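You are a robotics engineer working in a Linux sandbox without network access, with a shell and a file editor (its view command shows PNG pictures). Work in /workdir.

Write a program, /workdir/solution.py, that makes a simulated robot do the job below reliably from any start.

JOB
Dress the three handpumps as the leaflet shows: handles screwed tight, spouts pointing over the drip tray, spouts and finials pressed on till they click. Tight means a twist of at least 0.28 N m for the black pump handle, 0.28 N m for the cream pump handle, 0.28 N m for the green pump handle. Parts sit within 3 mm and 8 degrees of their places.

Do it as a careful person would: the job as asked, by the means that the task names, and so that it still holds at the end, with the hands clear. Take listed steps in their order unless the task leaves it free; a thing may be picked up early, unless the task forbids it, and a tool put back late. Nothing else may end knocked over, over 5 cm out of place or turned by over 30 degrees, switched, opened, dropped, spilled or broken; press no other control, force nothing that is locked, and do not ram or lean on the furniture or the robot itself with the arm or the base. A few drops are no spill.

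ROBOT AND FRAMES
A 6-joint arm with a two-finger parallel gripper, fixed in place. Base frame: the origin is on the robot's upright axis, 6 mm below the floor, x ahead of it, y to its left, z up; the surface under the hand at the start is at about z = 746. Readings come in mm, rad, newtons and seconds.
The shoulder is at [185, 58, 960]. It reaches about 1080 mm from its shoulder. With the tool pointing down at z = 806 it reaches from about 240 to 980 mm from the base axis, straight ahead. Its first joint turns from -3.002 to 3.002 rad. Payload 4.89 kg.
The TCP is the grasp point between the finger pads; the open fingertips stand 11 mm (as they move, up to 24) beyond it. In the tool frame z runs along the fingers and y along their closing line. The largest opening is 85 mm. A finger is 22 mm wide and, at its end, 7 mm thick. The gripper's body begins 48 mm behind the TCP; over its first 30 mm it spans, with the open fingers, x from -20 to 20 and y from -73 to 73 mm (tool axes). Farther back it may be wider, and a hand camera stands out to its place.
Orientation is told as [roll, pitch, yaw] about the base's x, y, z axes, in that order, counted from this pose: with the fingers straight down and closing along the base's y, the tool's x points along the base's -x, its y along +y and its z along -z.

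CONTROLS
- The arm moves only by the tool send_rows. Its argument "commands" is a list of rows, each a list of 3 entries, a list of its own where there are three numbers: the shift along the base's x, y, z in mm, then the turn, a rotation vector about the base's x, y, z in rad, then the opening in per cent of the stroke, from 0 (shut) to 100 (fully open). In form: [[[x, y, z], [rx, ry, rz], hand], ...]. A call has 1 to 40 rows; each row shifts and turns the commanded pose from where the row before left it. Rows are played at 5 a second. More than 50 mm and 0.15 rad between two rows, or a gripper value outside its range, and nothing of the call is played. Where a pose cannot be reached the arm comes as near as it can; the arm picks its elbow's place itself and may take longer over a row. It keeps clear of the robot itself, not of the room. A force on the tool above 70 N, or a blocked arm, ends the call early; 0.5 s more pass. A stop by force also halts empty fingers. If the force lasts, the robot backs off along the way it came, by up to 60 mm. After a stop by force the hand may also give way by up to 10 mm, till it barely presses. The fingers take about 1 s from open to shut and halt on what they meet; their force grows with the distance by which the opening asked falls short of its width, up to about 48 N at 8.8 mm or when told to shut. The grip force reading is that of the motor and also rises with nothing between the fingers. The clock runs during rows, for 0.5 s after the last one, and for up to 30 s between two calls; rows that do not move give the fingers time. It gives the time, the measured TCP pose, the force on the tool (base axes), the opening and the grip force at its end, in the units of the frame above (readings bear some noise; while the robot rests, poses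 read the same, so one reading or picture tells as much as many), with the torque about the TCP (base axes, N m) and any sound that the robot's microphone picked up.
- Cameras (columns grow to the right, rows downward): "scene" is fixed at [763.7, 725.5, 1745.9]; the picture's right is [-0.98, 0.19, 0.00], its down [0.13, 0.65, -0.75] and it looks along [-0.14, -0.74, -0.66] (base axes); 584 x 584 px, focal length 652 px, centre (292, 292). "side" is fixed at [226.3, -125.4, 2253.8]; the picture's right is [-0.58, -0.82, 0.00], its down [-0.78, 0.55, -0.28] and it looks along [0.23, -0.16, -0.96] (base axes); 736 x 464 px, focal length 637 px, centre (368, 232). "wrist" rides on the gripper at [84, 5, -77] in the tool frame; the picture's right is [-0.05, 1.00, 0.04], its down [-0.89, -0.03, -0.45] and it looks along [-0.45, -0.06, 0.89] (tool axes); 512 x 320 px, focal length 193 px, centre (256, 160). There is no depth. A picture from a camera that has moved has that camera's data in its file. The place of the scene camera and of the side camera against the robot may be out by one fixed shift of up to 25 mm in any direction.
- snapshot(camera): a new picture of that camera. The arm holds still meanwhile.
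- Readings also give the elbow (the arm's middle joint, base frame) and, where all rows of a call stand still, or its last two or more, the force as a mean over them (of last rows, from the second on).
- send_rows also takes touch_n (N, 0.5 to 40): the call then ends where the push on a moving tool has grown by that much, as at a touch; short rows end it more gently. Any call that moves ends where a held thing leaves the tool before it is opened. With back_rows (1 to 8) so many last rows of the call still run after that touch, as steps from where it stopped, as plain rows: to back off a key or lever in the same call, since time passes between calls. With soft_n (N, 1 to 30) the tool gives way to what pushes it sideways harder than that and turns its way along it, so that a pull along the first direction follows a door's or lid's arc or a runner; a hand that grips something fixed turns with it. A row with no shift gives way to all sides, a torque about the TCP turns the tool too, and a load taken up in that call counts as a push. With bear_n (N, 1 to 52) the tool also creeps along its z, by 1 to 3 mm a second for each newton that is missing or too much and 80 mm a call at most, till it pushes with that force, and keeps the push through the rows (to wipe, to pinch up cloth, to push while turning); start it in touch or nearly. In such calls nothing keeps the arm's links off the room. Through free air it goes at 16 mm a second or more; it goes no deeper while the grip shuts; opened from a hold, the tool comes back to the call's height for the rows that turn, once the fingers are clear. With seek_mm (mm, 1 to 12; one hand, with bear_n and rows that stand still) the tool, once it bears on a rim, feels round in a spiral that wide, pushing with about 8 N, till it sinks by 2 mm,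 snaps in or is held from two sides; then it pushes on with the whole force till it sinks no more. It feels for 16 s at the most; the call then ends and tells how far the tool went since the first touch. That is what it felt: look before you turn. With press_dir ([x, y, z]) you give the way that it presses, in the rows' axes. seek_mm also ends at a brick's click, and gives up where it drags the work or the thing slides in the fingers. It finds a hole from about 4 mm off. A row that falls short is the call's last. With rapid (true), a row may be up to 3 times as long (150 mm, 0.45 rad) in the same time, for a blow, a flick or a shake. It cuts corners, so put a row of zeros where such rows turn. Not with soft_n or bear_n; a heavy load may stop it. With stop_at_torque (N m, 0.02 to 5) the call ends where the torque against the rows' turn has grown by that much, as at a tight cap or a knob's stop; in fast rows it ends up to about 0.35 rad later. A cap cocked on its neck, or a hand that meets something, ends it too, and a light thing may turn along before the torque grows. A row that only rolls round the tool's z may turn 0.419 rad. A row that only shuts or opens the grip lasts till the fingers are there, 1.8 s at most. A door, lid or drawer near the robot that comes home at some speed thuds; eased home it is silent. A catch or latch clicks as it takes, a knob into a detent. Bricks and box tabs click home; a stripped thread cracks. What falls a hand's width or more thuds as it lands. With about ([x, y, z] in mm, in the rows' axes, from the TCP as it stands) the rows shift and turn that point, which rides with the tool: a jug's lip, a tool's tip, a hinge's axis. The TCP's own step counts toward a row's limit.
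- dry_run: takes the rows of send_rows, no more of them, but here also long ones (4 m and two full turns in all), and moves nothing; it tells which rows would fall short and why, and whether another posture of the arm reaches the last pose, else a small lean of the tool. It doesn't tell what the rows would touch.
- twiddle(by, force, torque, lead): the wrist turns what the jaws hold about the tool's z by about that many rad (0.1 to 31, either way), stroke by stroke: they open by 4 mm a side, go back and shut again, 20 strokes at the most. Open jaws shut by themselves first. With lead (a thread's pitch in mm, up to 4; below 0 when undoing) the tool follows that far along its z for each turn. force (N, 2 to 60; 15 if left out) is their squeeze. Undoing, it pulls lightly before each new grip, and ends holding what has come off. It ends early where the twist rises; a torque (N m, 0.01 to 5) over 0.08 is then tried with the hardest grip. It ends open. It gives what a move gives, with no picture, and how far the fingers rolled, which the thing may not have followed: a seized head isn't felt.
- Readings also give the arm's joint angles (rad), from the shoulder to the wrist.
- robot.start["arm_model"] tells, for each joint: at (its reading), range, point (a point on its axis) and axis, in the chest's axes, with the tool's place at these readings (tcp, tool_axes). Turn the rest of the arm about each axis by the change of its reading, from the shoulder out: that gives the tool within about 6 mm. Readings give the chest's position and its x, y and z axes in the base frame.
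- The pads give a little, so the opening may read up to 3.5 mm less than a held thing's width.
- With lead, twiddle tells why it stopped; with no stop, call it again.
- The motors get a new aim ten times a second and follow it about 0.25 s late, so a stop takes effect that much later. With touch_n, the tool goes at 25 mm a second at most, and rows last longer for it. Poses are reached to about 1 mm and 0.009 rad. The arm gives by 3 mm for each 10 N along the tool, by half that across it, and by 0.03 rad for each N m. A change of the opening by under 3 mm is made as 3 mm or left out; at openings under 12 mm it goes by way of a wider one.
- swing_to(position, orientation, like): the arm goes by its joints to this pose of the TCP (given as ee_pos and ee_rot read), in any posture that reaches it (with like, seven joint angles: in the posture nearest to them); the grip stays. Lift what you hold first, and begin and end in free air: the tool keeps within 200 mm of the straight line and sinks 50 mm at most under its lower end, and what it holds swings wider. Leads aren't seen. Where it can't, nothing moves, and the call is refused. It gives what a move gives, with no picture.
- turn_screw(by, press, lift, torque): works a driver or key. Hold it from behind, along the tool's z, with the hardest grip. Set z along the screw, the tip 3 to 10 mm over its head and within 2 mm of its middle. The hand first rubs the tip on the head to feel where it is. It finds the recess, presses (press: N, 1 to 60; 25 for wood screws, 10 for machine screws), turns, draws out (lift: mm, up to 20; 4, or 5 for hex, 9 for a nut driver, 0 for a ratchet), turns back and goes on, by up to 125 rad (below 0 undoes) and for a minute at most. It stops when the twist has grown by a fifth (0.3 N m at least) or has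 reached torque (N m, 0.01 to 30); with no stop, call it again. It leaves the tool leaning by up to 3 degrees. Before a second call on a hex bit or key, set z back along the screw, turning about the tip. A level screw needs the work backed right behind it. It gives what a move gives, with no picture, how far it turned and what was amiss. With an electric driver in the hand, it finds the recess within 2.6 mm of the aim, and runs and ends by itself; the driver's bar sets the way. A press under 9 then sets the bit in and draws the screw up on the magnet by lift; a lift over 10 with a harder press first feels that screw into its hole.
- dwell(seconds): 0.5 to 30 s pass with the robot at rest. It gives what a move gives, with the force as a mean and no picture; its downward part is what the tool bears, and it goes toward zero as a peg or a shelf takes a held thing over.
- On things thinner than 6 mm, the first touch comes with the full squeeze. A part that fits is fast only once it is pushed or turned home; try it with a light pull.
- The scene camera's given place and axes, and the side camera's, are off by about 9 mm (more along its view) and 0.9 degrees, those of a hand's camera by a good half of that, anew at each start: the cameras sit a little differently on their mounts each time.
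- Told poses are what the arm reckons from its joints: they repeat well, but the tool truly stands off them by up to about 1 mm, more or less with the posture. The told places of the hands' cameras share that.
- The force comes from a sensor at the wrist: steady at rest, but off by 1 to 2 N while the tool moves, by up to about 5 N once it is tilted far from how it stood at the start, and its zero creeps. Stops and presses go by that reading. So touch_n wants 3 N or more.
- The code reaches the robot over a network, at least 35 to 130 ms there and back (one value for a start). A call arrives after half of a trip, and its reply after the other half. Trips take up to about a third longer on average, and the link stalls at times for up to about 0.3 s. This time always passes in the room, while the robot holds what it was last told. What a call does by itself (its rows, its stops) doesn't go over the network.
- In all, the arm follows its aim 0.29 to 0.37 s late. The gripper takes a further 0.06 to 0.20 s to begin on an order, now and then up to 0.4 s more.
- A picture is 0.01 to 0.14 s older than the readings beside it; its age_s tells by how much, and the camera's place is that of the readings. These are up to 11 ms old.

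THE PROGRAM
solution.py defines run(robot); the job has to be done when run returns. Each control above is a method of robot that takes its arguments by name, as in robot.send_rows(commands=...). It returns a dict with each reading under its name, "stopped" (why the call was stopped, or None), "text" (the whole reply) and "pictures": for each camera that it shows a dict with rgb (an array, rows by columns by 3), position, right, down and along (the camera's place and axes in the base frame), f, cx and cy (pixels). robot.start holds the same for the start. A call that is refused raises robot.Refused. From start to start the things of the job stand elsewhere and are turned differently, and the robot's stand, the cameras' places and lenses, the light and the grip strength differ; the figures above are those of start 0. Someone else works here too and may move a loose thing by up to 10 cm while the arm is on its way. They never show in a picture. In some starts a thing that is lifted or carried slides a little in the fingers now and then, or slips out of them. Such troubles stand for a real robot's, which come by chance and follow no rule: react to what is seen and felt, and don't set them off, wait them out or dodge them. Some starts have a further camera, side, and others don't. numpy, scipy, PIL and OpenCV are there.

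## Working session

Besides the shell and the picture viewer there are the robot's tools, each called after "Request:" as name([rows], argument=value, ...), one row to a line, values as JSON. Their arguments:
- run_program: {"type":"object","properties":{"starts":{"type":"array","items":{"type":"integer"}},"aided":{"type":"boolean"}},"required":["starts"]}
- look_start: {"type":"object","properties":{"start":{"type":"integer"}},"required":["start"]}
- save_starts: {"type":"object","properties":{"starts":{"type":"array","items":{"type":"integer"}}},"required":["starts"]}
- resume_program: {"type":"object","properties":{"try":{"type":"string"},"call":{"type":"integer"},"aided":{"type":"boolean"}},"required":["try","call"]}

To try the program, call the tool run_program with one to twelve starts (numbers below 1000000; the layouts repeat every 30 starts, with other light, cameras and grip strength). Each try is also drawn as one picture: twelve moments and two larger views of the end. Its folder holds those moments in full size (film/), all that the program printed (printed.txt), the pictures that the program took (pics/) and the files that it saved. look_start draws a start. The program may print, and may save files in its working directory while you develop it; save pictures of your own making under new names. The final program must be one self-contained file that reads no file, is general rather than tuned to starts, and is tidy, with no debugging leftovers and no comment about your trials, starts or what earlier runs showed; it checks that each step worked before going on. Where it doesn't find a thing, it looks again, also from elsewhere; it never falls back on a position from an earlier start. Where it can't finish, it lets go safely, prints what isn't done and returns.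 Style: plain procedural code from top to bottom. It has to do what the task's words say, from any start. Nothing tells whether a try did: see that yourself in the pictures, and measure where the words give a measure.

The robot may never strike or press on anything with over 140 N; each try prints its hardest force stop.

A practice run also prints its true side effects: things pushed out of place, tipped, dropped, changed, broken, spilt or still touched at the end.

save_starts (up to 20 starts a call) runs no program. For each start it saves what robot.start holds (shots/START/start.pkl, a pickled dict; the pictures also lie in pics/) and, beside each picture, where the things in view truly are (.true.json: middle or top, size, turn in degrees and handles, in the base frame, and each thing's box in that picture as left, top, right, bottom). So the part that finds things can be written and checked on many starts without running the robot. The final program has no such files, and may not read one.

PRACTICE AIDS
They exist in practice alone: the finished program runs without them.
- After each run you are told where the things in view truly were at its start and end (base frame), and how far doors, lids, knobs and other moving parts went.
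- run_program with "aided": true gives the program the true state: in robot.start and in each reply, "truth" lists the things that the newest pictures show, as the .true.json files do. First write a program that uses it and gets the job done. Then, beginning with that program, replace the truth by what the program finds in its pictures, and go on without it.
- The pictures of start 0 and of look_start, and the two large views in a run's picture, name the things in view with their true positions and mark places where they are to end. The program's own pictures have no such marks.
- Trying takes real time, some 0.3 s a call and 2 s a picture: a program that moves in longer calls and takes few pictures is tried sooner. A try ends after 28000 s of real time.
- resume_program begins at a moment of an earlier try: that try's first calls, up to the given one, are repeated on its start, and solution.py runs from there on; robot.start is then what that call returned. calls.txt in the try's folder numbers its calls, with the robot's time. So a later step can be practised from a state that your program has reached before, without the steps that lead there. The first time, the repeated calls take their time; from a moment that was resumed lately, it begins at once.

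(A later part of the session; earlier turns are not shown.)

```bash
cd /workdir && cat src/g_plan.py src/d_arm.py
```

```text
# ---------------------------------------------------------------- choosing grips and moves

# Where a part can be held: the point between the pads, the closing line (None: any line across the part's axis),
# the width there, how far the fingertips pass the point, and a cost.
HOLDS = dict(
    tray=[((x, y, 14), Y, 2, 5, abs(x) / 10) for x in (0, -40, 40, -80, 80) for y in (-28, 28)],
    grid=[((x, 0, 23), X, 12, 5, 0) for x in (-55, 55)] + [((x, 0, 8), Y, 48, 4, 3 + abs(x) / 10) for x in (0, -90, 90)],
    spout=[((0, 0, 38), None, 10, 0, 0), ((0, 0, 90), None, 10, 14, 10), ((0, 0, 135), X, 10, 16, 14)]
    + [((0, y, z), None, 10, 6, cost) for y, z, cost in ((0, 56, 14), (0, 88, 15), (0, 120, 18), (62, 108, 24))],
    collar=[((0, 0, 5), None, 54, 2.5, 0)],
    clip=[((x, -35.5, 52), Y, 3.6, 10, abs(x) / 8) for x in (0, -16, 16)]
    + [((0, 0, 9), X, 25.4, 5, 6), ((0, -35.5, 50), X, 66, 12, 8), ((0, 0, 14), X, 25.4, 3, 14)],
    ferrule=[((0, 0, 14), None, 25.6, 6, 0), ((0, 0, 21), None, 25.6, 4, 4)],
    finial=[((0, 0, 8), None, 24.6, 4.5, 0), ((0, 0, 13), None, 24.6, 4, 14)],
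    handle=[((0, 0, z), None, width, 10, cost)
            for z, width, cost in ((110, 37, 0), (90, 34, 2), (126, 38, 2), (65, 29, 5), (35, 25, 10), (11, 25.6, 20), (168, 8.6, 25))])
LEDGES = dict(tray=2, grid=15, spout=36)
LEANS = (0, 12, -12, 24, -24, 33, -33, 39, -39, 45, -45, 51, -51, 58, -58, 70, -70)
SPINS = np.arange(24) * np.pi / 12
NO_PLAN = dict(cost=np.inf, later=np.inf)


def loose_parts():
    return [thing for thing in things_of(*HOLDS) if thing["pose"] is not None and not thing.get("mounted")]


def lowest(tool, width):
    return carry(tool, hand_corners(width))[..., 2].min()


def lean_cost(tool):
    return 2 * (np.arccos(min(-tool[2, 2], 1)) / (30 * DEG)) ** 2


def grips(thing, holds):
    """All ways to take a part as it lies, the best ones first."""
    rot, found = thing["pose"][:3, :3], []
    level = rot[:, 0] if abs(rot[2, 2]) > 0.9 else unit(np.cross(Z, rot[:, 2]))
    around = [(turn(rot[:, 2] * k * np.pi / 24) @ level, k % 2) for k in range(48)]
    for hold in holds:
        point, line, width, depth, cost = hold
        at, width, ledge = spot(thing, point), width * size(thing), LEDGES.get(thing["kind"], 0)
        floor = spot(thing, Z * ledge * (point[2] > ledge))[2] if upright(thing) else WORLD["table"]
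        lines = around if line is None else [(rot @ line, 0), (-rot @ line, 0)]
        for (y, odd), lean in itertools.product([(y, odd) for y, odd in lines if abs(y[2]) < 0.55], LEANS):
            z = turn(y * lean * DEG) @ unit(y * y[2] - Z)
            x = np.cross(y, z)
            short = max(floor + 2 + 11 * abs(x[2]) + (width / 2 + 7) * abs(y[2]) - at[2] - depth * z[2], 0)
            aside = np.sign(x[2]) * min(short / (abs(x[2]) + 1e-6), 8) * (abs(x[2]) > 0.1)
            lift = short - aside * x[2]
            tool = pose(at + z * (depth - fingertip(width)) + x * aside + Z * lift, np.stack([x, y, z], 1))
            grip = inverse(tool) @ thing["pose"]
            if lift < (6 if upright(thing) else min(depth - 2.5, 6)) and z[2] < -0.3:
                total = cost + 8 * odd + lift / 2 + lean_cost(tool) + 10 * abs(y[2]) + 8 * (grip[0, 3] < -45)
                found.append(dict(thing=thing, hold=hold, tool=tool, grip=grip, width=width, cost=total))
    return sorted(found, key=lambda plan: plan["cost"])


def backed_off(tool, thing, share=1.0):
    """Where the open hand goes first when it leaves a part: up, or from a spout backward, as a finger may be under its arch."""
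    return shifted(tool, 45 * share * (-tool[:3, 2] if thing["kind"] == "spout" else Z))


def squeeze(tool, opening, grip, thing, scene):
    """The cost of lowering the open hand round a part: the tighter the more; infinite if it cannot be done."""
    if tool[2, 2] > -0.3 or not reachable(tool, 0.4) or lowest(tool, opening) < WORLD["table"] + 1.5:
        return np.inf
    own, cloud = carry(tool @ grip, thing["shape"]["skin"] * size(thing)), scene["cloud"]
    near = (np.abs(cloud - carry(tool, -90 * Z))[:, :2].max(1) < 165) | (cloud[:, 2] > posture(tool)[2][1:, 2].min() - 90)
    others, gaps = cloud[near], np.inf
    cloud = np.vstack([own, others])
    for way in (2, 14, 28, 45, 70, 100, 135, 175, 225):
        at = shifted(backed_off(tool, thing, min(way / 45, 1)), Z * max(way - 45, 0))
        gaps = np.minimum(gaps, hand_gaps(at, opening, cloud[cloud[:, 2] > at[2, 3] - 90]))
        if thing["kind"] == "spout":
            gaps = np.minimum(gaps, hand_gaps(shifted(tool, Z * way), opening, others[others[:, 2] > at[2, 3] - 90]))
        if gaps[:2].min() < 1.5 or gaps[2:].min() < 2.5:
            return np.inf
    top = overhead(tool, np.vstack([hand_points(opening), carry(inverse(tool), thinned(own, 300))]), scene)
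    over = at_height(backed_off(tool, thing), max(top[2, 3], tool[2, 3] + own[:, 2].max() + 25 - lowest(tool, opening)))
    if not reachable(top, 0.2) or not reachable(over, 0.2):
        return np.inf
    strain = max(40 - posture(top)[1], 0) / 10 + (0 if reachable(tool) and reachable(top, 0.5) and reachable(over, 0.5) else 15)
    failures = sum(((tool * other)[:3, 1:3].sum(0) > 0.985) @ [0.7, 0.3] for other in WORLD["failed"] if distance(tool, other) < 12)
    return 12 * (np.maximum(1 - gaps / 8, 0) ** 2).sum() + strain + 3 * failures ** 2


def best_opening(tool, plan, plays, scene):
    """The cost of the tool's pose and the opening that goes with it; less play between the pads and the part costs more."""
    best = (np.inf, 85)
    for play in plays:
        opening = min(plan["width"] + 2 * play, 85)
        best = min(best, (squeeze(tool, opening, plan["grip"], plan["thing"], scene), opening))
        if best[0] < 3:
            break
    return best


def best_goal(plan, goals, scene, known):
    """The plan completed by the best of the goal poses. Known holds the tool poses that were judged before."""
    best = dict(plan, cost=np.inf)
    for goal in goals:
        tool = goal @ inverse(plan["grip"])
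        key = (round(plan["width"]), *np.round(tool[:3] * [30, 30, 30, 0.7]).ravel())
        if key not in known:
            known[key] = best_opening(tool, plan, (8, 4), scene)
        cost = plan["cost"] + known[key][0] + lean_cost(tool)
        if cost < best["cost"]:
            best = dict(plan, goal=goal, release=known[key][1], cost=cost)
    return best


def best_plan(thing, goals, others, holds=None):
    """The cheapest way to take a part from among the others and, if goals are given, to bring it to one of them."""
    best, scene, known = NO_PLAN, scenery(others), {}
    for plan in grips(thing, holds or HOLDS[thing["kind"]]):
        if plan["cost"] >= best["cost"] - 0.5:
            break
        cost, plan["opening"] = best_opening(plan["tool"], plan, (9, 4.5), scene)
        plan["cost"] += cost
        if goals and plan["cost"] < best["cost"]:
            plan = best_goal(plan, goals, scene, known)
        if plan["cost"] < best["cost"]:
            best = plan
    return best


def covered(thing):
    """Whether another loose part lies on this one."""
    lifted = np.vstack([thinned(skin(thing), 400) + Z * rise for rise in (10, 25)])
    return any(depth_in(other, lifted).max() > 3 for other in loose_parts()
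               if other is not thing and np.linalg.norm(middle(other) - middle(thing)) < 250)


def seat_poses(seat):
    """The poses that come to the same thing at a seat."""
    spins = SPINS if seat["kind"] in ROUND else (0, np.pi) if seat["kind"] in ("tray", "grid") else (0,)
    return [rolled(seat["pose"], spin) for spin in spins]


def free_places(thing, rests, others):
    """Lists of poses at which a part could rest on the table, well clear of the others; the best place first."""
    room = np.zeros((520, 520), np.uint8)
    cv2.fillConvexPoly(room, np.int32(cells(WORLD["border"]))[::-1].T.copy(), 1)
    room = cv2.dilate(room, np.ones((7, 7)))
    room[cells(np.vstack([skin(other) for other in others]))] = 0
    room = 5 * cv2.distanceTransform(room, cv2.DIST_L2, 5)
    grid = np.mgrid[-300:1000:15, -1000:1000:15, 0:1].reshape(3, -1).T
    grid = grid[(np.abs(radius_of(grid) - 620) < 230) & (room[cells(grid)] > 30)]
    rests = [pose(rot=turn(Z * spin)) @ rest for rest in rests for spin in SPINS]
    rims = [thinned(skin(dict(thing, pose=rest)), 100) for rest in rests]
    clear = np.array([np.min([room[cells(grid + point)] for point in rim], axis=0) for rim in rims]).clip(0, 55)
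    merit = clear.max(0) - 0.02 * np.linalg.norm((grid - middle(thing))[:, :2], axis=1) - 0.05 * np.abs(radius_of(grid) - 620)
    for _ in range(8):
        k = merit.argmax()
        merit[np.linalg.norm(grid - grid[k], axis=1) < 70] = -999
        yield [shifted(rest, grid[k]) for rest, gap in zip(rests, clear[:, k]) if gap > max(20, 0.6 * clear[:, k].max())]


def free_holes(spout):
    """Lists of poses in which a spout could stand for the time being, one for each empty socket and cup."""
    others = cKDTree(scenery(neighbours(spout))["cloud"])
    for foot in spout_holes(*things_of("plinth", "spout rack")):
        stands = [dict(spout, pose=pose(foot, turn(Z * spin))) for spin in SPINS]
        if np.hypot(*(foot - spout["pose"][:3, 3])[:2]) > 20:
            yield [stand["pose"] for stand in stands if others.query(skin(stand)[skin(stand)[:, 2] > foot[2] + 40])[0].min() > 12]


def parking_places(thing, rests, seats):
    holes = free_holes(thing) if thing["kind"] == "spout" else []
    return filter(None, itertools.chain(holes, free_places(thing, rests, neighbours(ARM["held"]) + seats)))


def set_down_rests(thing):
    """How a part may be put on the table: handles and spouts lie, all else stands."""
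    if thing["kind"] == "handle":
        return [rolled(resting(thing, (87, 0, 0)), np.pi / 2 - heading(thing["pose"][2, :2]))]
    return [resting(thing, tilt) for tilt in ([(0, 90, 0), (0, -90, 0), (-55, 0, 0)] if thing["kind"] == "spout" else [(0, 0, 0)])]


def fixtures():
    return [thing for thing in neighbours(None) if thing["kind"] not in HOLDS or thing.get("mounted")]


def last_seat(thing, seats):
    return max(k for k, seat in enumerate(seats) if seat["shape"] is thing["shape"])


def seats_before(thing, seats):
    """The seats that are still empty, but will be filled when the last part like this one is fetched."""
    return [seat for seat in seats[:last_seat(thing, seats)] if "part" not in seat]


def plan_aside(thing, seats):
    """A plan that puts a part on a free place, from which it can well be brought to its seat."""
    options = []
    if not covered(thing) and best_plan(thing, None, neighbours(thing))["cost"] < np.inf:
        for goals in parking_places(thing, set_down_rests(thing), seats):
            if thing["kind"] == "handle":
                goals = sorted(goals, key=lambda goal: goal[:3, 2] @ (goal[:3, 3] - ARM["base"]))[:len(goals) // 4 + 1]
            plan = best_plan(thing, goals, neighbours(thing))
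            if plan["cost"] < np.inf:
                parked, ends = dict(thing, pose=plan["goal"]), seat_poses(seats[last_seat(thing, seats)])
                filled = [seat for seat in seats_before(thing, seats) if gap_between(seat, parked) > 3]
                plan["later"] = best_plan(parked, ends, fixtures() + filled)["cost"]
                options.append((plan["later"] + plan["cost"] / 4, plan))
                if min(map(first, options)) < 14 + 3 * len(options):
                    break
    return min(options, key=first)[1] if options else NO_PLAN


def gap_between(a, b):
    return cKDTree(skin(a)[:, :2]).query(thinned(skin(b), 500)[:, :2])[0].min()


def with_room(thing, goals, plan, seats, depth):
    """The plan for a part or, where that saves enough, a plan that first sets aside a loose part that hems it in."""
    free = best_plan(thing, goals, fixtures()) if depth and plan["cost"] > 14 else plan
    for other in sorted(loose_parts(), key=lambda other: gap_between(thing, other)) if free["cost"] + 12 < plan["cost"] else []:
        tight = squeeze(free["tool"], free["opening"], free["grip"], thing, scenery([other])) == np.inf
        if other is not thing and (tight or covered(thing) and gap_between(thing, other) < 3):
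            clearing = with_room(other, None, plan_aside(other, seats), seats, depth - 1)
            if clearing["cost"] + free["cost"] + 12 < plan["cost"]:
                return clearing
    return plan


def in_the_way(thing, seats):
    """Whether a part lies on the plinth, or could hardly be taken any more when its turn comes."""
    if thing["kind"] == "handle" and gap_between(things_of("plinth")[0], thing) < 3:
        return True
    if any(gap_between(seat, thing) < 3 for seat in seats_before(thing, seats) if seat["shape"] is not thing["shape"]):
        return True
    later = best_plan(thing, None, fixtures() + seats_before(thing, seats))["cost"]
    return later > 12 and later > best_plan(thing, None, fixtures())["cost"] + 8


def next_move(seat, seats):
    """The next move toward filling a seat: the part to its seat or to where it can be gripped better, or some part out of the way."""
    for thing in loose_parts():
        if thing.get("approved") is not thing["pose"]:
            if in_the_way(thing, seats):
                plan = with_room(thing, None, plan_aside(thing, seats), seats, 2)
                if plan["cost"] < np.inf:
                    return plan
            thing["approved"] = thing["pose"]
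    parts, goals = [thing for thing in loose_parts() if thing["shape"] is seat["shape"]], seat_poses(seat)
    parts = [thing for thing in parts if gap_between(seat, thing) < 3] or parts
    plans = [NO_PLAN] + [best_plan(thing, goals, neighbours(thing)) for thing in parts if not covered(thing)]
    best = dict(min(plans, key=lambda plan: plan["cost"]), seat=seat)
    if best["cost"] < np.inf:
        best = with_room(best["thing"], goals, best, seats, 2)
        aside = plan_aside(best["thing"], seats) if "seat" in best and best["cost"] > 20 else NO_PLAN
        return aside if aside["cost"] + aside["later"] + 8 < best["cost"] else best
    for thing in parts:
        plans.append(with_room(thing, None, plan_aside(thing, seats), seats, 2))
    return min(plans, key=lambda plan: plan["cost"])


# ---------------------------------------------------------------- the arm and the hand

ARM = dict(robot=None, tool=None, aim=None, width=85.0, opening=85.0, force=None, touched={}, held=None, grip=None, leave=None)


def require(condition, trouble):
    if not condition:
        raise RuntimeError(trouble)


def learn_arm(robot):
    model, chest = robot.start["arm_model"], np.array(robot.start["chest position"])
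    p, side = np.array(model["point"]), np.array(model["axis"][1])
    flat = p - np.outer(p @ side, side)
    ARM.update(robot=robot, base=chest + p[0], side=(p[5] - p[0]) @ side, limits=np.delete(model["range"], 2, 0),
               upper=np.linalg.norm(flat[3] - flat[1]), fore=np.linalg.norm(flat[4] - flat[3]),
               crank=abs((p[6] - p[5]) @ model["axis"][5]), hand=(model["tcp"] - p[5]) @ model["axis"][6])
    note(robot.start)
    ARM["camera"] = inverse(ARM["tool"]) @ make_view(robot.start["pictures"]["wrist"])["told"]


def radius_of(points):
    return np.linalg.norm(points[..., :2] - ARM["base"][:2], axis=-1)


def posture(tool):
    """The joint angles for a pose, how much more the arm could stretch, and points from the flange to the elbow."""
    z = tool[:3, 2]
    wrist = tool[:3, 3] - ARM["hand"] * z - ARM["base"]
    pan = heading(wrist) - np.arcsin(min(ARM["side"] / np.hypot(wrist[0], wrist[1]), 1))
    out, side = np.array([np.cos(pan), np.sin(pan), 0]), np.array([-np.sin(pan), np.cos(pan), 0])
    crank = unit(Z * (z @ out) - out * z[2])
    end = wrist - ARM["crank"] * crank
    a, b, span = ARM["upper"], ARM["fore"], np.hypot(end @ out, end[2])
    bend = np.arccos(np.clip((span ** 2 - a ** 2 - b ** 2) / (2 * a * b), -1, 1))
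    lift = np.arctan2(end @ out, end[2]) - np.arctan2(b * np.sin(bend), a + b * np.cos(bend))
    angles = np.array([pan, lift, bend, lift + bend + np.arctan2(crank[2], crank @ out), np.arccos(np.clip(z @ side, -1, 1)),
                       np.arctan2(crank @ tool[:3, 1], -crank @ tool[:3, 0])])
    elbow = a * (np.sin(lift) * out + np.cos(lift) * Z)
    links = [wrist + 92 * z, wrist, end - 15 * crank, end - (ARM["side"] - 7) * side, elbow + 7 * side, elbow + 140 * side]
    return angles, a + b - span, ARM["base"] + links


def reachable(tool, spare=1.0):
    """Whether the arm gets to a pose, with this share of the usual margins to its limits and to its own body."""
    angles, stretch, links = posture(tool)
    margins = np.r_[angles - ARM["limits"][:, 0], ARM["limits"][:, 1] - angles, 1.97 - abs(angles[0]), angles[3] - 0.4,
                    1.32 - abs(angles[4] - np.pi / 2), stretch / 100, (radius_of(links[1]) - 220) / 200]
    return margins.min() > 0.02 + 0.08 * spare


def fingertip(width):
    """How far the fingertips stand beyond the TCP."""
    return 24 - 13.2 * (max(width - 8, 0) / 77) ** 2.4


def hand_boxes(width):
    """The half of the hand at y > 0: rows of middle, half sizes and turn about x, in the tool frame."""
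    h, tip = width / 2, fingertip(width)
    rows = [(0, h + 3.5, tip - 19, 11, 3.5, 19, 0), (0, h + 10, tip - 22, 7.5, 3, 16, 0)]
    joints = np.array([(13, -77), (h + 6.5, tip - 44), (h + 25, tip - 46), (min(55 + h / 3, 62), -62 - 0.56 * h)])
    for a, b, half in zip(joints, joints[1:], (19.5, 14, 14)):
        rows.append((0, *(a + b) / 2, half, np.linalg.norm(b - a) / 2 + 5, 6.5, heading(b - a)))
    return np.array(rows + [(0, 0, -75, 16, 19, 26.5, 0), (0, 0, -85, 22, 50, 16, 0), (-42, 0, -103, 12, 20, 19, 0),
                            (83, 0, -96, 18, 16, 20, 0), (52, 0, -115, 16, 7, 12, 0)])


def hand_corners(width):
    rows = hand_boxes(width)
    signs = np.array(list(itertools.product((-1, 1), repeat=3)))
    half = np.array([r[:3] + (signs * r[3:6]) @ turn(X * r[6]).T for r in rows])
    return np.stack([half, half * [1, -1, 1]], 1)


def arm_gap(tool, cloud):
    """The gap between the arm's links and the points or the table."""
    links, gaps = posture(tool)[2], []
    for a, b, thick in zip(links, links[1:], (51, 57, 57, 74, 85)):
        high = cloud[cloud[:, 2] > min(a[2], b[2]) - thick - 10]
        t = np.clip((high - a) @ (b - a) / ((b - a) @ (b - a)), 0, 1)
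        gaps.append(np.linalg.norm(high - a - np.outer(t, b - a), axis=1).min(initial=min(a[2], b[2]) - WORLD["table"]) - thick)
    return min(gaps)


def hand_gaps(tool, width, cloud):
    """The gap between each box of the hand and the points; the last entry is that of the wrist and the arm."""
    local = (cloud - tool[:3, 3]) @ tool[:3, :3]
    wrist = np.hypot(np.maximum(np.hypot(local[:, 0], local[:, 1]) - 39, 0), np.maximum(np.abs(local[:, 2] + 200) - 102, 0)).min(initial=99)
    x, y, z = local[(np.abs(local - [22, 0, -50]) < [115, 110, 115]).all(1)].astype(np.float32).T
    cx, cy, cz, hx, hy, hz, a = hand_boxes(width).astype(np.float32).T[..., None]
    y, z = np.abs(y) - cy, z - cz
    dx, dy, dz = np.abs(x - cx) - hx, np.abs(y * np.cos(a) + z * np.sin(a)) - hy, np.abs(z * np.cos(a) - y * np.sin(a)) - hz
    gaps = (np.sqrt(np.maximum(dx, 0) ** 2 + np.maximum(dy, 0) ** 2 + np.maximum(dz, 0) ** 2)
            + np.minimum(np.maximum(np.maximum(dx, dy), dz), 0))
    return np.append(gaps.min(1, initial=35), min(wrist, arm_gap(tool, cloud)))


def hand_pose(at, facing, lean=0.0):
    """The tool pointing down, its camera looking toward a heading, and the fingers leaning that way."""
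    return pose(at, turn(Z * facing) @ turn(-Y * lean) @ np.diag([-1.0, 1.0, -1.0]))


def note(reply):
    """Take in the readings of a reply."""
    tool = pose(reply["ee_pos"], Rotation.from_euler("xyz", reply["ee_rot"]).as_matrix() @ np.diag([-1.0, 1.0, -1.0]))
    ARM.update(tool=tool, aim=tool, width=reply["grip_width"], force=np.array(reply["ft_force"]))
    if any(sound in str(reply.get("heard")) for sound in ("snap", "click")):
        ARM["touched"]["clicked"] = True
    if ARM["held"] is not None:
        ARM["held"]["pose"] = tool @ ARM["grip"]
        if "left the tool" in str(reply["stopped"]) or ARM["width"] < ARM["held"]["gripped"] - 12:
            thing, ARM["held"] = ARM["held"], None
            raise RuntimeError(f"the {name(thing)} slipped out of the fingers")
    return reply


def route(a, b, step=45):
    """Poses from a to b, one for each row, that go round the robot and keep the last joint within its range."""
    roll_a, roll_b = posture(a)[0][5], posture(b)[0][5]
    count = int(distance(a, b) / step) + 1
    while True:
        poses = [a]
        for t in np.arange(1, count + 1) / count:
            blend = a + t * (b - a)
            z = unit(blend[:3, 2])
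            x = unit(np.cross(poses[-1][:3, 1], z))
            p = at_radius(pose(blend[:3, 3], np.stack([x, np.cross(z, x), z], 1)), radius_of(a[:3, 3]) * (1 - t) + radius_of(b[:3, 3]) * t)
            poses.append(rolled(p, roll_a + t * (roll_b - roll_a) - posture(p)[0][5]))
        excess = max(max(distance(p, q) / step, np.linalg.norm(turn_between(p, q)) / 0.145) for p, q in zip(poses, poses[1:]))
        if excess <= 1 or count > 200:
            return poses[1:]
        count = int(count * excess) + 1


def at_radius(p, radius):
    return shifted(p, (p[:3, 3] - ARM["base"]) * [1, 1, 0] * (radius / radius_of(p[:3, 3]) - 1))


def play(poses, **options):
    """Send the tool through the poses. Gives the reason if it was stopped."""
    for k in range(0, len(poses), 40):
        chain = [ARM["aim"]] + poses[k:k + 40]
        rows = [[(q[:3, 3] - p[:3, 3]).round(3).tolist(), turn_between(p, q).round(5).tolist(), float(min(ARM["opening"] / 0.85, 100))]
                for p, q in zip(chain, chain[1:])]
        reply = note(ARM["robot"].send_rows(commands=rows, **options))
        if reply["stopped"] or "bear_n" in options:
            return reply["stopped"]
        leant = "leant on" in reply["text"] and chain[-1][2, 3] < chain[0][2, 3] - 1
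        if not leant and distance(ARM["tool"], chain[-1]) > 6 + 0.6 * np.linalg.norm(ARM["force"]):
            return "fell short"
        ARM["aim"] = chain[-1]
        if leant:
            return "the arm touched something"
    return None


def move(target, step, **options):
    return play(route(ARM["aim"], target, step) + [target] * (1 if step < 20 else 4), **options)


def trim(target):
    """In free air, take out what is left between the measured pose and the target."""
    for _ in range(2):
        ARM["aim"] = ARM["tool"]
        if np.hypot(*(ARM["tool"] - target)[:2, 3]) > 0.6 or distance(ARM["tool"], target) > 1:
            move(target, 5, touch_n=6)


def jaws(opening):
    ARM["opening"] = opening
    play([ARM["aim"]] * 2)


def snap():
    """A picture from the hand's camera, with the fingers masked."""
    view = make_view(ARM["robot"].snapshot(camera="wrist")["pictures"]["wrist"])
    mask = np.zeros(view["free"].shape, np.uint8)
    for corners in hand_corners(ARM["width"])[:5].reshape(-1, 8, 3):
        pixels = project(view, carry(ARM["tool"], corners))[0]
        cv2.fillConvexPoly(mask, cv2.convexHull(pixels.round().astype(np.int32)), 1)
    view["free"][cv2.dilate(mask, np.ones((7, 7))) > 0] = 0
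    return view
```

```bash
cd /workdir && cat src/e_travel.py src/f_survey.py; cat dev.py; cat mk.sh
```

```text
# ---------------------------------------------------------------- travelling over the table

def cells(points):
    return tuple(np.clip(points[:, :2] / 5 + 260, 0, 519).astype(int).T)


def scenery(things):
    """The things' surface points, and a map of the heights at which they are safely passed over."""
    cloud = np.vstack([np.zeros((0, 3))] + [skin(thing) for thing in things])
    relief = np.full((520, 520), WORLD["table"] + 65)
    np.maximum.at(relief, cells(cloud), cloud[:, 2])
    return dict(cloud=cloud, relief=25 + cv2.dilate(relief, cv2.getStructuringElement(cv2.MORPH_ELLIPSE, (13, 13))))


def hand_points(width):
    """Points on the hand and the wrist, in the tool frame."""
    corners = hand_corners(width).reshape(-1, 8, 3)
    wrist = lathe(None, [(39, -98)])[1][::3]
    return np.vstack([*corners, *(corners[:, [0, 1, 4, 5]] + corners[:, [2, 3, 6, 7]]) / 2, wrist])


def overhead(tool, points, scene):
    """The pose raised till the arm, and these points that ride with the tool, clear everything below them."""
    for _ in range(2):
        links = posture(tool)[2]
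        spine = np.vstack([np.linspace(a, b, n) for a, b, n in zip(links, links[1:], (3, 3, 4, 9, 4))])
        body = np.vstack([carry(tool, points)] + [spine + 45 * side - 60 * Z for side in (X, -X, Y, -Y)])
        tool = shifted(tool, Z * max((scene["relief"][cells(body)] - body[:, 2]).max(), 0))
    return tool


def flight(start, target, points, scene):
    """A way over everything to above the target, by a detour if need be; None if it is out of reach."""
    if not reachable(overhead(target, points, scene), 0):
        return None
    a, b = (at_height(p, min(start[2, 3], target[2, 3])) for p in (start, target))
    outs, ins = ([[]] + [[at_radius(turned(p, Z * swing, ARM["base"]), radius)] for swing in (0, 0.25, -0.25, 0.5, -0.5)
                         for radius in (640, 480, 800)] for p in (a, b))
    for i, k in sorted(itertools.product(range(len(outs)), repeat=2), key=lambda pair: sum(pair) + 2 * min(pair)):
        stops = [a, *outs[i], *ins[k], b]
        poses = [a] + [p for leg in zip(stops, stops[1:]) for p in route(*leg, 32)]
        needs = np.array([start[2, 3]] + [overhead(p, points, scene)[2, 3] for p in poses[1:-1] + [target]])
        ridge = np.minimum(np.maximum.accumulate(needs), np.maximum.accumulate(needs[::-1])[::-1])
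        apart = np.abs(np.subtract.outer(np.arange(len(poses)), np.arange(len(poses))))
        poses = [at_height(p, h) for p, h in zip(poses, (ridge - 34 * np.maximum(apart - 1, 0)).max(1))]
        if all(reachable(p, 0) for p in poses):
            return route(start, poses[0], 30) + poses + route(poses[-1], at_height(target, needs[-1]), 30)
    return None


def travel(target, opening):
    """Bring the hand and its load above the target; the fingers go to this opening on the way. Tells whether there is a way."""
    points = [hand_points(ARM["width"]), hand_points(opening)]
    if ARM["held"] is not None:
        points.append(carry(inverse(ARM["tool"]), thinned(skin(ARM["held"]), 300)))
    points, scene = np.vstack(points), scenery(neighbours(ARM["held"]))
    start = overhead(ARM["aim"], points, scene)
    while not reachable(start, 0) and start[2, 3] > ARM["aim"][2, 3]:
        start = shifted(start, -5 * Z)
    stopped = start[2, 3] > ARM["aim"][2, 3] + 5 and play(route(ARM["aim"], start, 25))
    poses = None if stopped else flight(ARM["aim"], target, points, scene)
    if poses:
        ARM["opening"] = opening
        stopped = play(poses + poses[-1:] * 4)
        ARM["aim"] = ARM["tool"]
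    require(not stopped, f"the arm did not get through ({stopped})")
    return poses is not None


def picture_of(at, facing, lean, span):
    """Look at a place from this side, lean and distance. Gives a list of one picture, or of none if that is out of reach."""
    tool = hand_pose((0, 0, 0), facing, lean * DEG)
    tool = shifted(tool, at - carry(tool @ ARM["camera"], span * unit(Z - 0.15 * Y)))
    return [snap()] if travel(at_radius(tool, np.clip(radius_of(tool[:3, 3]), 380, 760)), 85) else []


# ---------------------------------------------------------------- surveying the table

CLIPS = ("red", "blue", "yellow")
HANDLES = ("black", "cream", "green")
SEARCH_ORDER = (["spout rack"], ["spout"], ["grid"], ["tray"], ["handle"], ["peg board"], ["clip"], ["collar"], ["ferrule", "finial"])
SURE = 0.45
TABLE = 744.0


def sweep():
    """Two rows of pictures from high above the table, taken with the hand facing opposite ways, which change each time."""
    scene = ARM["robot"].start["pictures"]["scene"]
    eye, along = np.array(scene["position"]), np.array(scene["along"])
    bearing, height = heading(eye + along * (WORLD["table"] - eye[2]) / along[2] - ARM["base"]), WORLD["table"] + 365
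    rows, ways = ([], []), (-1) ** WORLD["sweeps"] * np.array([1, -1])
    WORLD["sweeps"] += 1
    for views, radius, way, count in zip(rows, (720, 500), ways, (7, 5)):
        limits = np.arcsin(ARM["side"] / radius) + [-1.78, 1.78]
        for b in np.linspace(*np.clip(bearing + way * np.array([-50, 50]) * DEG, *limits), count):
            at = [*(ARM["base"][:2] + radius * np.array([np.cos(b), np.sin(b)])), height]
            if travel(hand_pose(at, b + way * 90 * DEG, -15 * DEG), 85):
                views.append(snap())
    return rows


def balance_white(views):
    """The fingers are a neutral grey, so they give the camera's colour cast."""
    masked = np.array([view["rgb"][views[0]["free"] == 0] for view in views])
    brightest = masked.sum(2).max(0)
    grey = masked[:, brightest < np.median(brightest)].mean((0, 1))
    WORLD["grey"] = grey / grey.mean()


def things_of(*kinds):
    return [thing for thing in WORLD["things"] if thing["kind"] in kinds]


def find_everything(out, back):
    kinds = ["plinth", "leaflet", "spout rack", "peg board", "tray", "grid"] + ["spout", "collar", "ferrule", "finial"] * 3
    WORLD["things"] = ([make_thing(kind) for kind in kinds] + [make_thing("clip", colour) for colour in CLIPS]
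                       + [make_thing("handle", colour) for colour in HANDLES])
    plinth, leaflet, rack = WORLD["things"][:3]
    balance_white(out + back)
    find_plinth(plinth, out, back)
    find_leaflet(leaflet, plinth, out + back)
    chart = whole_chart(out + back)
    assign([rack], offers([rack], chart, 0), out + back, 0.25)
    if rack["pose"] is not None:
        find_spouts(things_of("spout"), rack, out + back)
    for group in SEARCH_ORDER[2:]:
        assign(things_of(*group), offers(things_of(*group), chart, 0), out + back, 0.3)
    return WORLD["things"]


def measure_closely(plinth, views):
    """Close, slanted pictures of the plinth tell exactly how the camera sits and how high the table is."""
    at, back, close = spot(plinth, (0, 50, 50)), heading(plinth["pose"][:3, 1]), []
    for side, lean, span in ((-90, -25, 260), (-70, 30, 300), (0, 35, 270), (70, 30, 300), (90, -25, 260)):
        close += picture_of(at, back + side * DEG, lean, span)
    table = WORLD["table"]
    calibrate([plinth], views + close, (6, 5, 4, 4, 3, 3, 2, 2, 1.5, 1.5))
    for thing in neighbours(plinth):
        thing["pose"] = shifted(thing["pose"], Z * (WORLD["table"] - table))
        settle(thing, best_views(views + close, middle(thing), 6))
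    feet = np.vstack([skin(thing)[:, :2] for thing in neighbours(None) if thing["kind"] != "handle"])
    WORLD["border"] = feet[ConvexHull(feet).vertices]


def missing():
    return [thing for thing in WORLD["things"] if thing["pose"] is None]


def forget_unseen(chart):
    """Check the loose things on a chart against its pictures. Those in doubt lose their places, which are given as hints."""
    hints = []
    for thing in neighbours(None):
        inside = np.abs((middle(thing)[:2] - chart["low"]) / CELL - np.array(chart["shape"]) / 2) < np.array(chart["shape"]) / 2 - 15
        if thing["kind"] in ("plinth", "leaflet") or thing.get("mounted") or not inside.all():
            continue
        if thing.get("doubted") or support(thing, best_views(chart["views"], middle(thing), 5)) < 0.4:
            hints.append(dict(thing, prior=1.25 if thing["score"] > SURE else 1.05))
            WORLD["ghosts"] += [middle(thing)] * int(thing["score"] <= SURE)
            thing.update(pose=None, doubted=False)
    return hints


def search(charts, hints, least):
    """Search for the missing things at the hinted places, on a chart and, lying aslant, on a second chart if there is one."""
    views, (plinth, rack) = charts[0]["views"], things_of("plinth", "spout rack")
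    for group in SEARCH_ORDER:
        things = [thing for thing in missing() if thing["kind"] in group]
        guesses = hints + [guess for k, chart in enumerate(charts) for guess in offers(things, chart, k + 1)]
        for foot in spout_holes(plinth, rack) if things and "spout" in group else []:
            guesses.append(dict(things[0], pose=standing_spout(things[0], foot, views)[1], prior=1.1))
        assign(things, guesses, views, least)


def look_again(thing, seats):
    """Look for a thing from several sides where it was last known, then from more sides, then all over the table."""
    hints, views, nearby = [dict(seat, prior=1.25) for seat in seats if "part" not in seat][:1], [], []
    if thing["pose"] is not None:
        thing["last"] = np.r_[middle(thing)[:2], (middle(thing)[2] + WORLD["table"]) / 2]
    for looks in (((-90, -10), (0, 0), (90, -10)), ((135, 10), (45, 20), (-45, 20), (-135, 10))) if "last" in thing else ():
        for side, lean in looks:
            views += picture_of(thing["last"], heading(thing["last"] - ARM["base"]) + side * DEG, lean, 340)
        if views:
            nearby = [chart_round(views[:], thing["last"], 240)]
            hints += forget_unseen(nearby[0])
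            search(nearby, hints, SURE)
            if not missing():
                return
    chart = whole_chart(views + sum(sweep(), []))
    hints += forget_unseen(chart)
    search([chart], hints, SURE)
    search([chart] + nearby, hints, 0.3)
    thing["doubted"] = False


def read_leaflet(leaflet, view):
    """The order of the clips and of the handles in the leaflet's drawing of the finished pumps, with how clearly it shows."""
    marks, readings = np.array([(-28, -13), (-1, -19), (25, -24), (-25, 19), (2, 15), (29, 10)]), []
    middles = np.mgrid[-75:12, 55:80].reshape(2, -1).T
    for scale in (0.92, 1, 1.08):
        across, up = (scale * marks[:, None] + middles).transpose(2, 0, 1)
        pixels = project(view, spot(leaflet, np.dstack([across, 0.498 * up, 0.867 * up])))[0]
        rgb, seen = sample(view["rgb"], pixels), sample(view["free"], pixels)
        alike = {colour: [cv2.blur(row.reshape(-1, 25), (5, 3)) for row in seen * likeness(rgb, colour)] for colour in CLIPS + HANDLES}
        readings += [(np.mean([alike[colour][k] for k, colour in enumerate(clips + handles)], axis=0).max(), clips, handles)
                     for clips in itertools.permutations(CLIPS) for handles in itertools.permutations(HANDLES)]
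    return max(readings)


def list_seats(plinth, clips, handles):
    """The parts as they are to sit on the plinth, in the leaflet's order."""
    places = [("tray", None, (0, 121.1, 6)), ("grid", None, (0, 121.1, 10.3))]
    plain = (None,) * 3
    for kind, colours, y, z in (("spout", plain, 55, 31.3), ("collar", plain, 0, 29.8), ("clip", clips, 0, 74.7),
                                ("ferrule", plain, 0, 90.8), ("handle", handles, 0, 119), ("finial", plain, 0, 273.6)):
        places += [(kind, colour, (x, y, z)) for colour, x in zip(colours, PUMPS)]
    return [dict(make_thing(kind, colour, pose(spot(plinth, at), plinth["pose"][:3, :3])), place=at) for kind, colour, at in places]


def survey(seats):
    """Find all things, read the leaflet and list the seats that are to be filled."""
    WORLD.update(table=TABLE, size=1.0, things=[], mount=np.eye(4))
    out, back = sweep()
    plinth, leaflet = find_everything(out, back)[:2]
    require(match(plinth, out + back) > 0.25, "the plinth was not found")
    measure_closely(plinth, out + back)
    WORLD["first views"], WORLD["first finds"] = out + back, [dict(thing) for thing in neighbours(None)]
    drawing = spot(leaflet, (-45, 50, 87))
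    readings = [read_leaflet(leaflet, view) for view in out + back]
    for side, lean, span in ((0, 30, 220), (30, 20, 280), (-30, 20, 280)):
        if max(readings)[0] < 0.9:
            readings += [read_leaflet(leaflet, view) for view in picture_of(drawing, heading(leaflet["pose"][:3, 1]) + side * DEG, lean, span)]
    require(max(readings)[0] > 0.7, "the leaflet could not be read")
    if missing():
        look_again(missing()[0], [])
    seats += list_seats(plinth, *max(readings)[1:])


# ======== development logging (not part of the final program)
import pickle,time,sys,os,types
np.set_printoptions(suppress=True,linewidth=200,precision=1)
DEV=dict(n=0,calls=0,truth=None,clock=0,shots=[],view=None,log=open('log.txt','w'),pic=0)
def log(*a): print('%4d %6.1f'%(DEV['calls'],DEV['clock']),*a,file=DEV['log'],flush=True)
_print=print
def print(*a,**k):
    _print(*a,**k)
    if 'file' not in k: log('PRINT',*a)
class Proxy:
    def __init__(s,r): s.r=r
    def __getattr__(s,k): return getattr(s.r,k)
    def snapshot(s,camera):
        q=s.r.snapshot(camera=camera);DEV['calls']+=1;DEV['truth']=q.get('truth')
        sh=dict(pic=q['pictures']['wrist'],tool=ARM['tool'],width=ARM['width'],truth=q.get('truth'))
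        if 'filling' not in DEV:
            DEV['id']=len(DEV['shots']);DEV['shots'].append(sh);pickle.dump(DEV['shots'],open('survey.pkl','wb'))
        else:
            DEV['id']=DEV['calls']+1000;pic=dict(sh['pic'],rgb=cv2.imencode('.jpg',np.asarray(sh['pic']['rgb'],np.uint8),[cv2.IMWRITE_JPEG_QUALITY,97,cv2.IMWRITE_JPEG_SAMPLING_FACTOR,cv2.IMWRITE_JPEG_SAMPLING_FACTOR_444])[1])
            pickle.dump(dict(sh,pic=pic,state=state()),open('shots.pkl','ab'))
        return q
    def call(s,f,k):
        r=f(**k);DEV['calls']+=1;DEV['clock']=r['clock'];c=k.pop('commands',None)
        log('    .',(len(c),np.sum([a[0] for a in c],0)) if c else 'twiddle',k or '','p',r['ee_pos'],'F',r['ft_force'],'T',r['wrist_torque'],'w',r['grip_width'],(r['stopped'] or '')[:75],r.get('heard') or '',r.get('fingers rolled',''),'SHORT' if 'short' in r['text'] else '')
        for l in r['text'].splitlines():
            if 'leant' in l: log('PRINT LEANT',l)
            if 'hardest press' in l: DEV['press']=l[-6:]
        return r
    def send_rows(s,**k): return s.call(s.r.send_rows,k)
    def twiddle(s,**k): return s.call(s.r.twiddle,k)
def state():
    ix=lambda x:next((i for i,t in enumerate(WORLD['things']) if t is x),None)
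    return dict(n=DEV['calls'],world={a:b for a,b in WORLD.items() if a not in('things','shapes','seats','first views','first finds')},firsts=[(t['kind'],t['colour'],t['pose']) for t in WORLD.get('first finds',[])],things=[dict({a:b for a,b in t.items() if a!='shape'},views=[v['id'] for v in t['views']]) for t in WORLD['things']],
                thing=ix(DEV.get('thing')),held=ix(ARM['held']),arm={a:ARM[a] for a in('grip','opening','aim')},seats=[ix(q.get('part')) for q in DEV.get('seats',[])],tag=DEV.get('tag'))
def terr(t):
    c=[q for q in DEV['truth'] or [] if q['name'].split()[-1]==t['kind'] and (t['colour'] or '') in q['name']]
    if not c or t['pose'] is None: return ''
    q=min(c,key=lambda q:np.linalg.norm(middle(t)-q['centre']));e=q['centre']-middle(t)
    return 'TRUE-est(tool) %s tilt %s/%.0f yaw %.0f'%(e@ARM['tool'][:3,:3],q.get('tilt'),np.arccos(min(1,t['pose'][2,2]))/DEG,wrap(q['yaw']*DEG-heading(t['pose'][:3,0]))/DEG) if np.linalg.norm(e)<40 else ''
def wrapf(n,after=None,before=None):
    f=globals()[n]
    def g(*a,**k):
        b=before(*a,**k) if before else None;r=None
        try:
            r=f(*a,**k);return r
        finally:
            if after: after(r,b,*a,**k)
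    globals()[n]=g
def keep(r,b): DEV['view']=r;DEV['recent']=DEV.get('recent',[])[-3:]+[r];r['id']=DEV['id']
wrapf('snap',keep)
def pre(tag):
    def f(t,*a,**k): DEV['thing']=t;DEV['tag']=tag;return t['pose']
    return f
def fitted(tag):
    def f(r,b,t,*a,**k):
        DEV['tag']=None
        if t['pose'] is None or b is None: return
        if tag=='inhand' and distance(b,t['pose'])>.01: log('SLID',name(t),(middle(t)-middle(dict(t,pose=b)))@ARM['tool'][:3,:3],terr(t))
        R=ARM['tool'][:3,:3];v=DEV['view']
        log(tag,name(t),'moved(tool)',(middle(t)-middle(dict(t,pose=b)))@R,turn_between(b,t['pose'])@R/DEG,'edge %.2f paint %.2f'%(edge_match(t,[v],3,.6),paint_match(t,[v],.6)),terr(t))
    return f
for n,g in (('check_on','check'),('look_in_hand','inhand'),('stayed','stayed')): wrapf(n,fitted(g),pre(g))
def leanof(t): return '%d%s'%(round(np.arccos(min(1,-t[2,2]))/DEG),'-' if t[2,0]>.05 else '')
wrapf('next_move',lambda p,b,*a:log('PLAN',p and p['cost']<np.inf and '%s %s c%.0f %s/%s hold %s open %.0f/%.0f r %.0f cpu %.0f'%(name(p['thing']),'seat' if 'seat' in p else 'ASIDE',p['cost'],leanof(p['tool']),leanof(p['goal']@inverse(p['grip'])),p['hold'][0],p['opening'],p['release'],radius_of(p['tool'][:3,3]),time.process_time()-b)),lambda *a:time.process_time())
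def relto(r,b,t,goal,*a): log('INSERTED',name(t),(t['pose']-goal)[:3,3]@ARM['tool'][:3,:3]*0+(t['pose']-goal)[:3,3],turn_between(goal,t['pose'])/DEG)
wrapf('insert',relto)
def reviewed(r,b,*a):
    log('REVIEW',[(name(t),None if t['pose'] is None else middle(t).round().tolist(),round(float(t.get('score',0)),2)) for t,p in zip(WORLD['things'],b) if p is None or t['pose'] is None or distance(p,t['pose'])>4])
wrapf('look_again',reviewed,lambda *a:[t['pose'] for t in WORLD['things']])
def prefill(seat,seats):
    log('FILL',name(seat),seat['place']);DEV.update(filling=1,seats=seats);pickle.dump(state(),open('fills.pkl','ab'))
wrapf('fill',None,prefill)
def inspected(r,b,seats):
    V=DEV['recent'][-3:];log('INSPECT',[(name(q)[:9],round(float(support(q['part'],V)),2)) for q in seats if 'part' in q])
wrapf('inspect',inspected)
def many(f):
    f=open(f,'rb');out=[]
    try:
        while 1: out.append(pickle.load(f))
    except Exception: return out
def resumed(seats):
    note(DEV['now'])
    d='/workdir/runs/'+RESUME[0];shots={s['state']['n']:s for s in many(d+'/shots.pkl')};sv=pickle.load(open(d+'/survey.pkl','rb'));cache={}
    st=max([s['state'] for s in shots.values()]+many(d+'/fills.pkl')[::-1],key=lambda s:(s['n']<=RESUME[1],s['n'],sum(q is not None for q in s['seats'])))
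    DEV['shots']=sv;pickle.dump(sv,open('survey.pkl','wb'));DEV['calls']=RESUME[1]
    def view(i):
        if i not in cache:
            s=sv[i] if i<1000 else shots[i-1000];pic=s['pic'] if i<1000 else dict(s['pic'],rgb=cv2.imdecode(s['pic']['rgb'],1));keep=dict(ARM)
            if i>=1000: pickle.dump(s,open('shots.pkl','ab'))
            ARM.update(robot=types.SimpleNamespace(snapshot=lambda camera:dict(pictures=dict(wrist=pic))),tool=s['tool'],width=s['width']);DEV['id']=i;cache[i]=snap();ARM.update(keep)
        return cache[i]
    WORLD.update(st['world']);WORLD['things']=T=[{'score':.6,**make_thing(a['kind'],a['colour']),**a,'views':[view(i) for i in a['views']]} for a in st['things']]
    seats+=list_seats(T[0],CLIPS,HANDLES);WORLD['first views']=[view(i) for i in range(12)];WORLD['first finds']=[make_thing(*a) for a in st.get('firsts',[])]
    for q,i in zip(seats,st['seats']):
        if i is not None: q['part']=T[i]
    for t in T:
        if t.get('doubted'): ARM['leave']=t,ARM['width']+28
    ARM['opening']=ARM['width'];del seats[RESUME[2]:]
def last_seat(thing,seats,f=last_seat): return f(thing,seats) if any(q['shape'] is thing['shape'] for q in seats) else 0
DROP={}
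def dropper(r,b,t):
    if DROP.get(t['kind']) and ARM['held'] is t:
        DROP[t['kind']]-=1;rng=np.random.default_rng(DEV['calls']);h=rng.uniform(0,40);a=rng.uniform(0,30)*(.2 if t['kind'] in('tray','grid','handle') else 1)
        to=turned(shifted(ARM['aim'],h*Z),a*DEG*turn(Z*rng.uniform(0,7))@X,middle(t));cl=scenery(neighbours(t))['cloud']
        if not reachable(to) or hand_gaps(to,ARM['width']+8,cl).min()<5 or lowest(to,85)<WORLD['table']+5: to=shifted(ARM['aim'],h*Z);a=0
        move(to,10);ARM['held']=None;jaws(ARM['width']+8);raise RuntimeError('INJECTED drop of %s %.0f mm %.0f deg'%(name(t),h+30,a))
wrapf('lift',dropper)
if RESUME: survey=resumed
_run=run
def run(robot):
    t0=time.time()
    robot=Proxy(robot)
    if RESUME:
        DEV['now']=robot.start;robot.start=pickle.load(open('/workdir/runs/'+RESUME[0]+'/start.pkl','rb'))
    pickle.dump(dict(robot.start),open('start.pkl','wb'))
    _run(robot)
    P=things_of('plinth')[0];pickle.dump(state(),open('end.pkl','wb'))
    _print('plinth',P['pose'][:3,3],'yaw %.1f'%(heading(P['pose'][:3,0])/DEG),'s %.3f'%WORLD['size'],'real %.0f'%(time.time()-t0),DEV.get('press',''))
cd /workdir; (cat src/[a-w]_*.py; echo; echo "RESUME=${1:-None}"; cat dev.py; echo "$2") > solution.py; python3 -c "import ast;ast.parse(open('solution.py').read())"
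```

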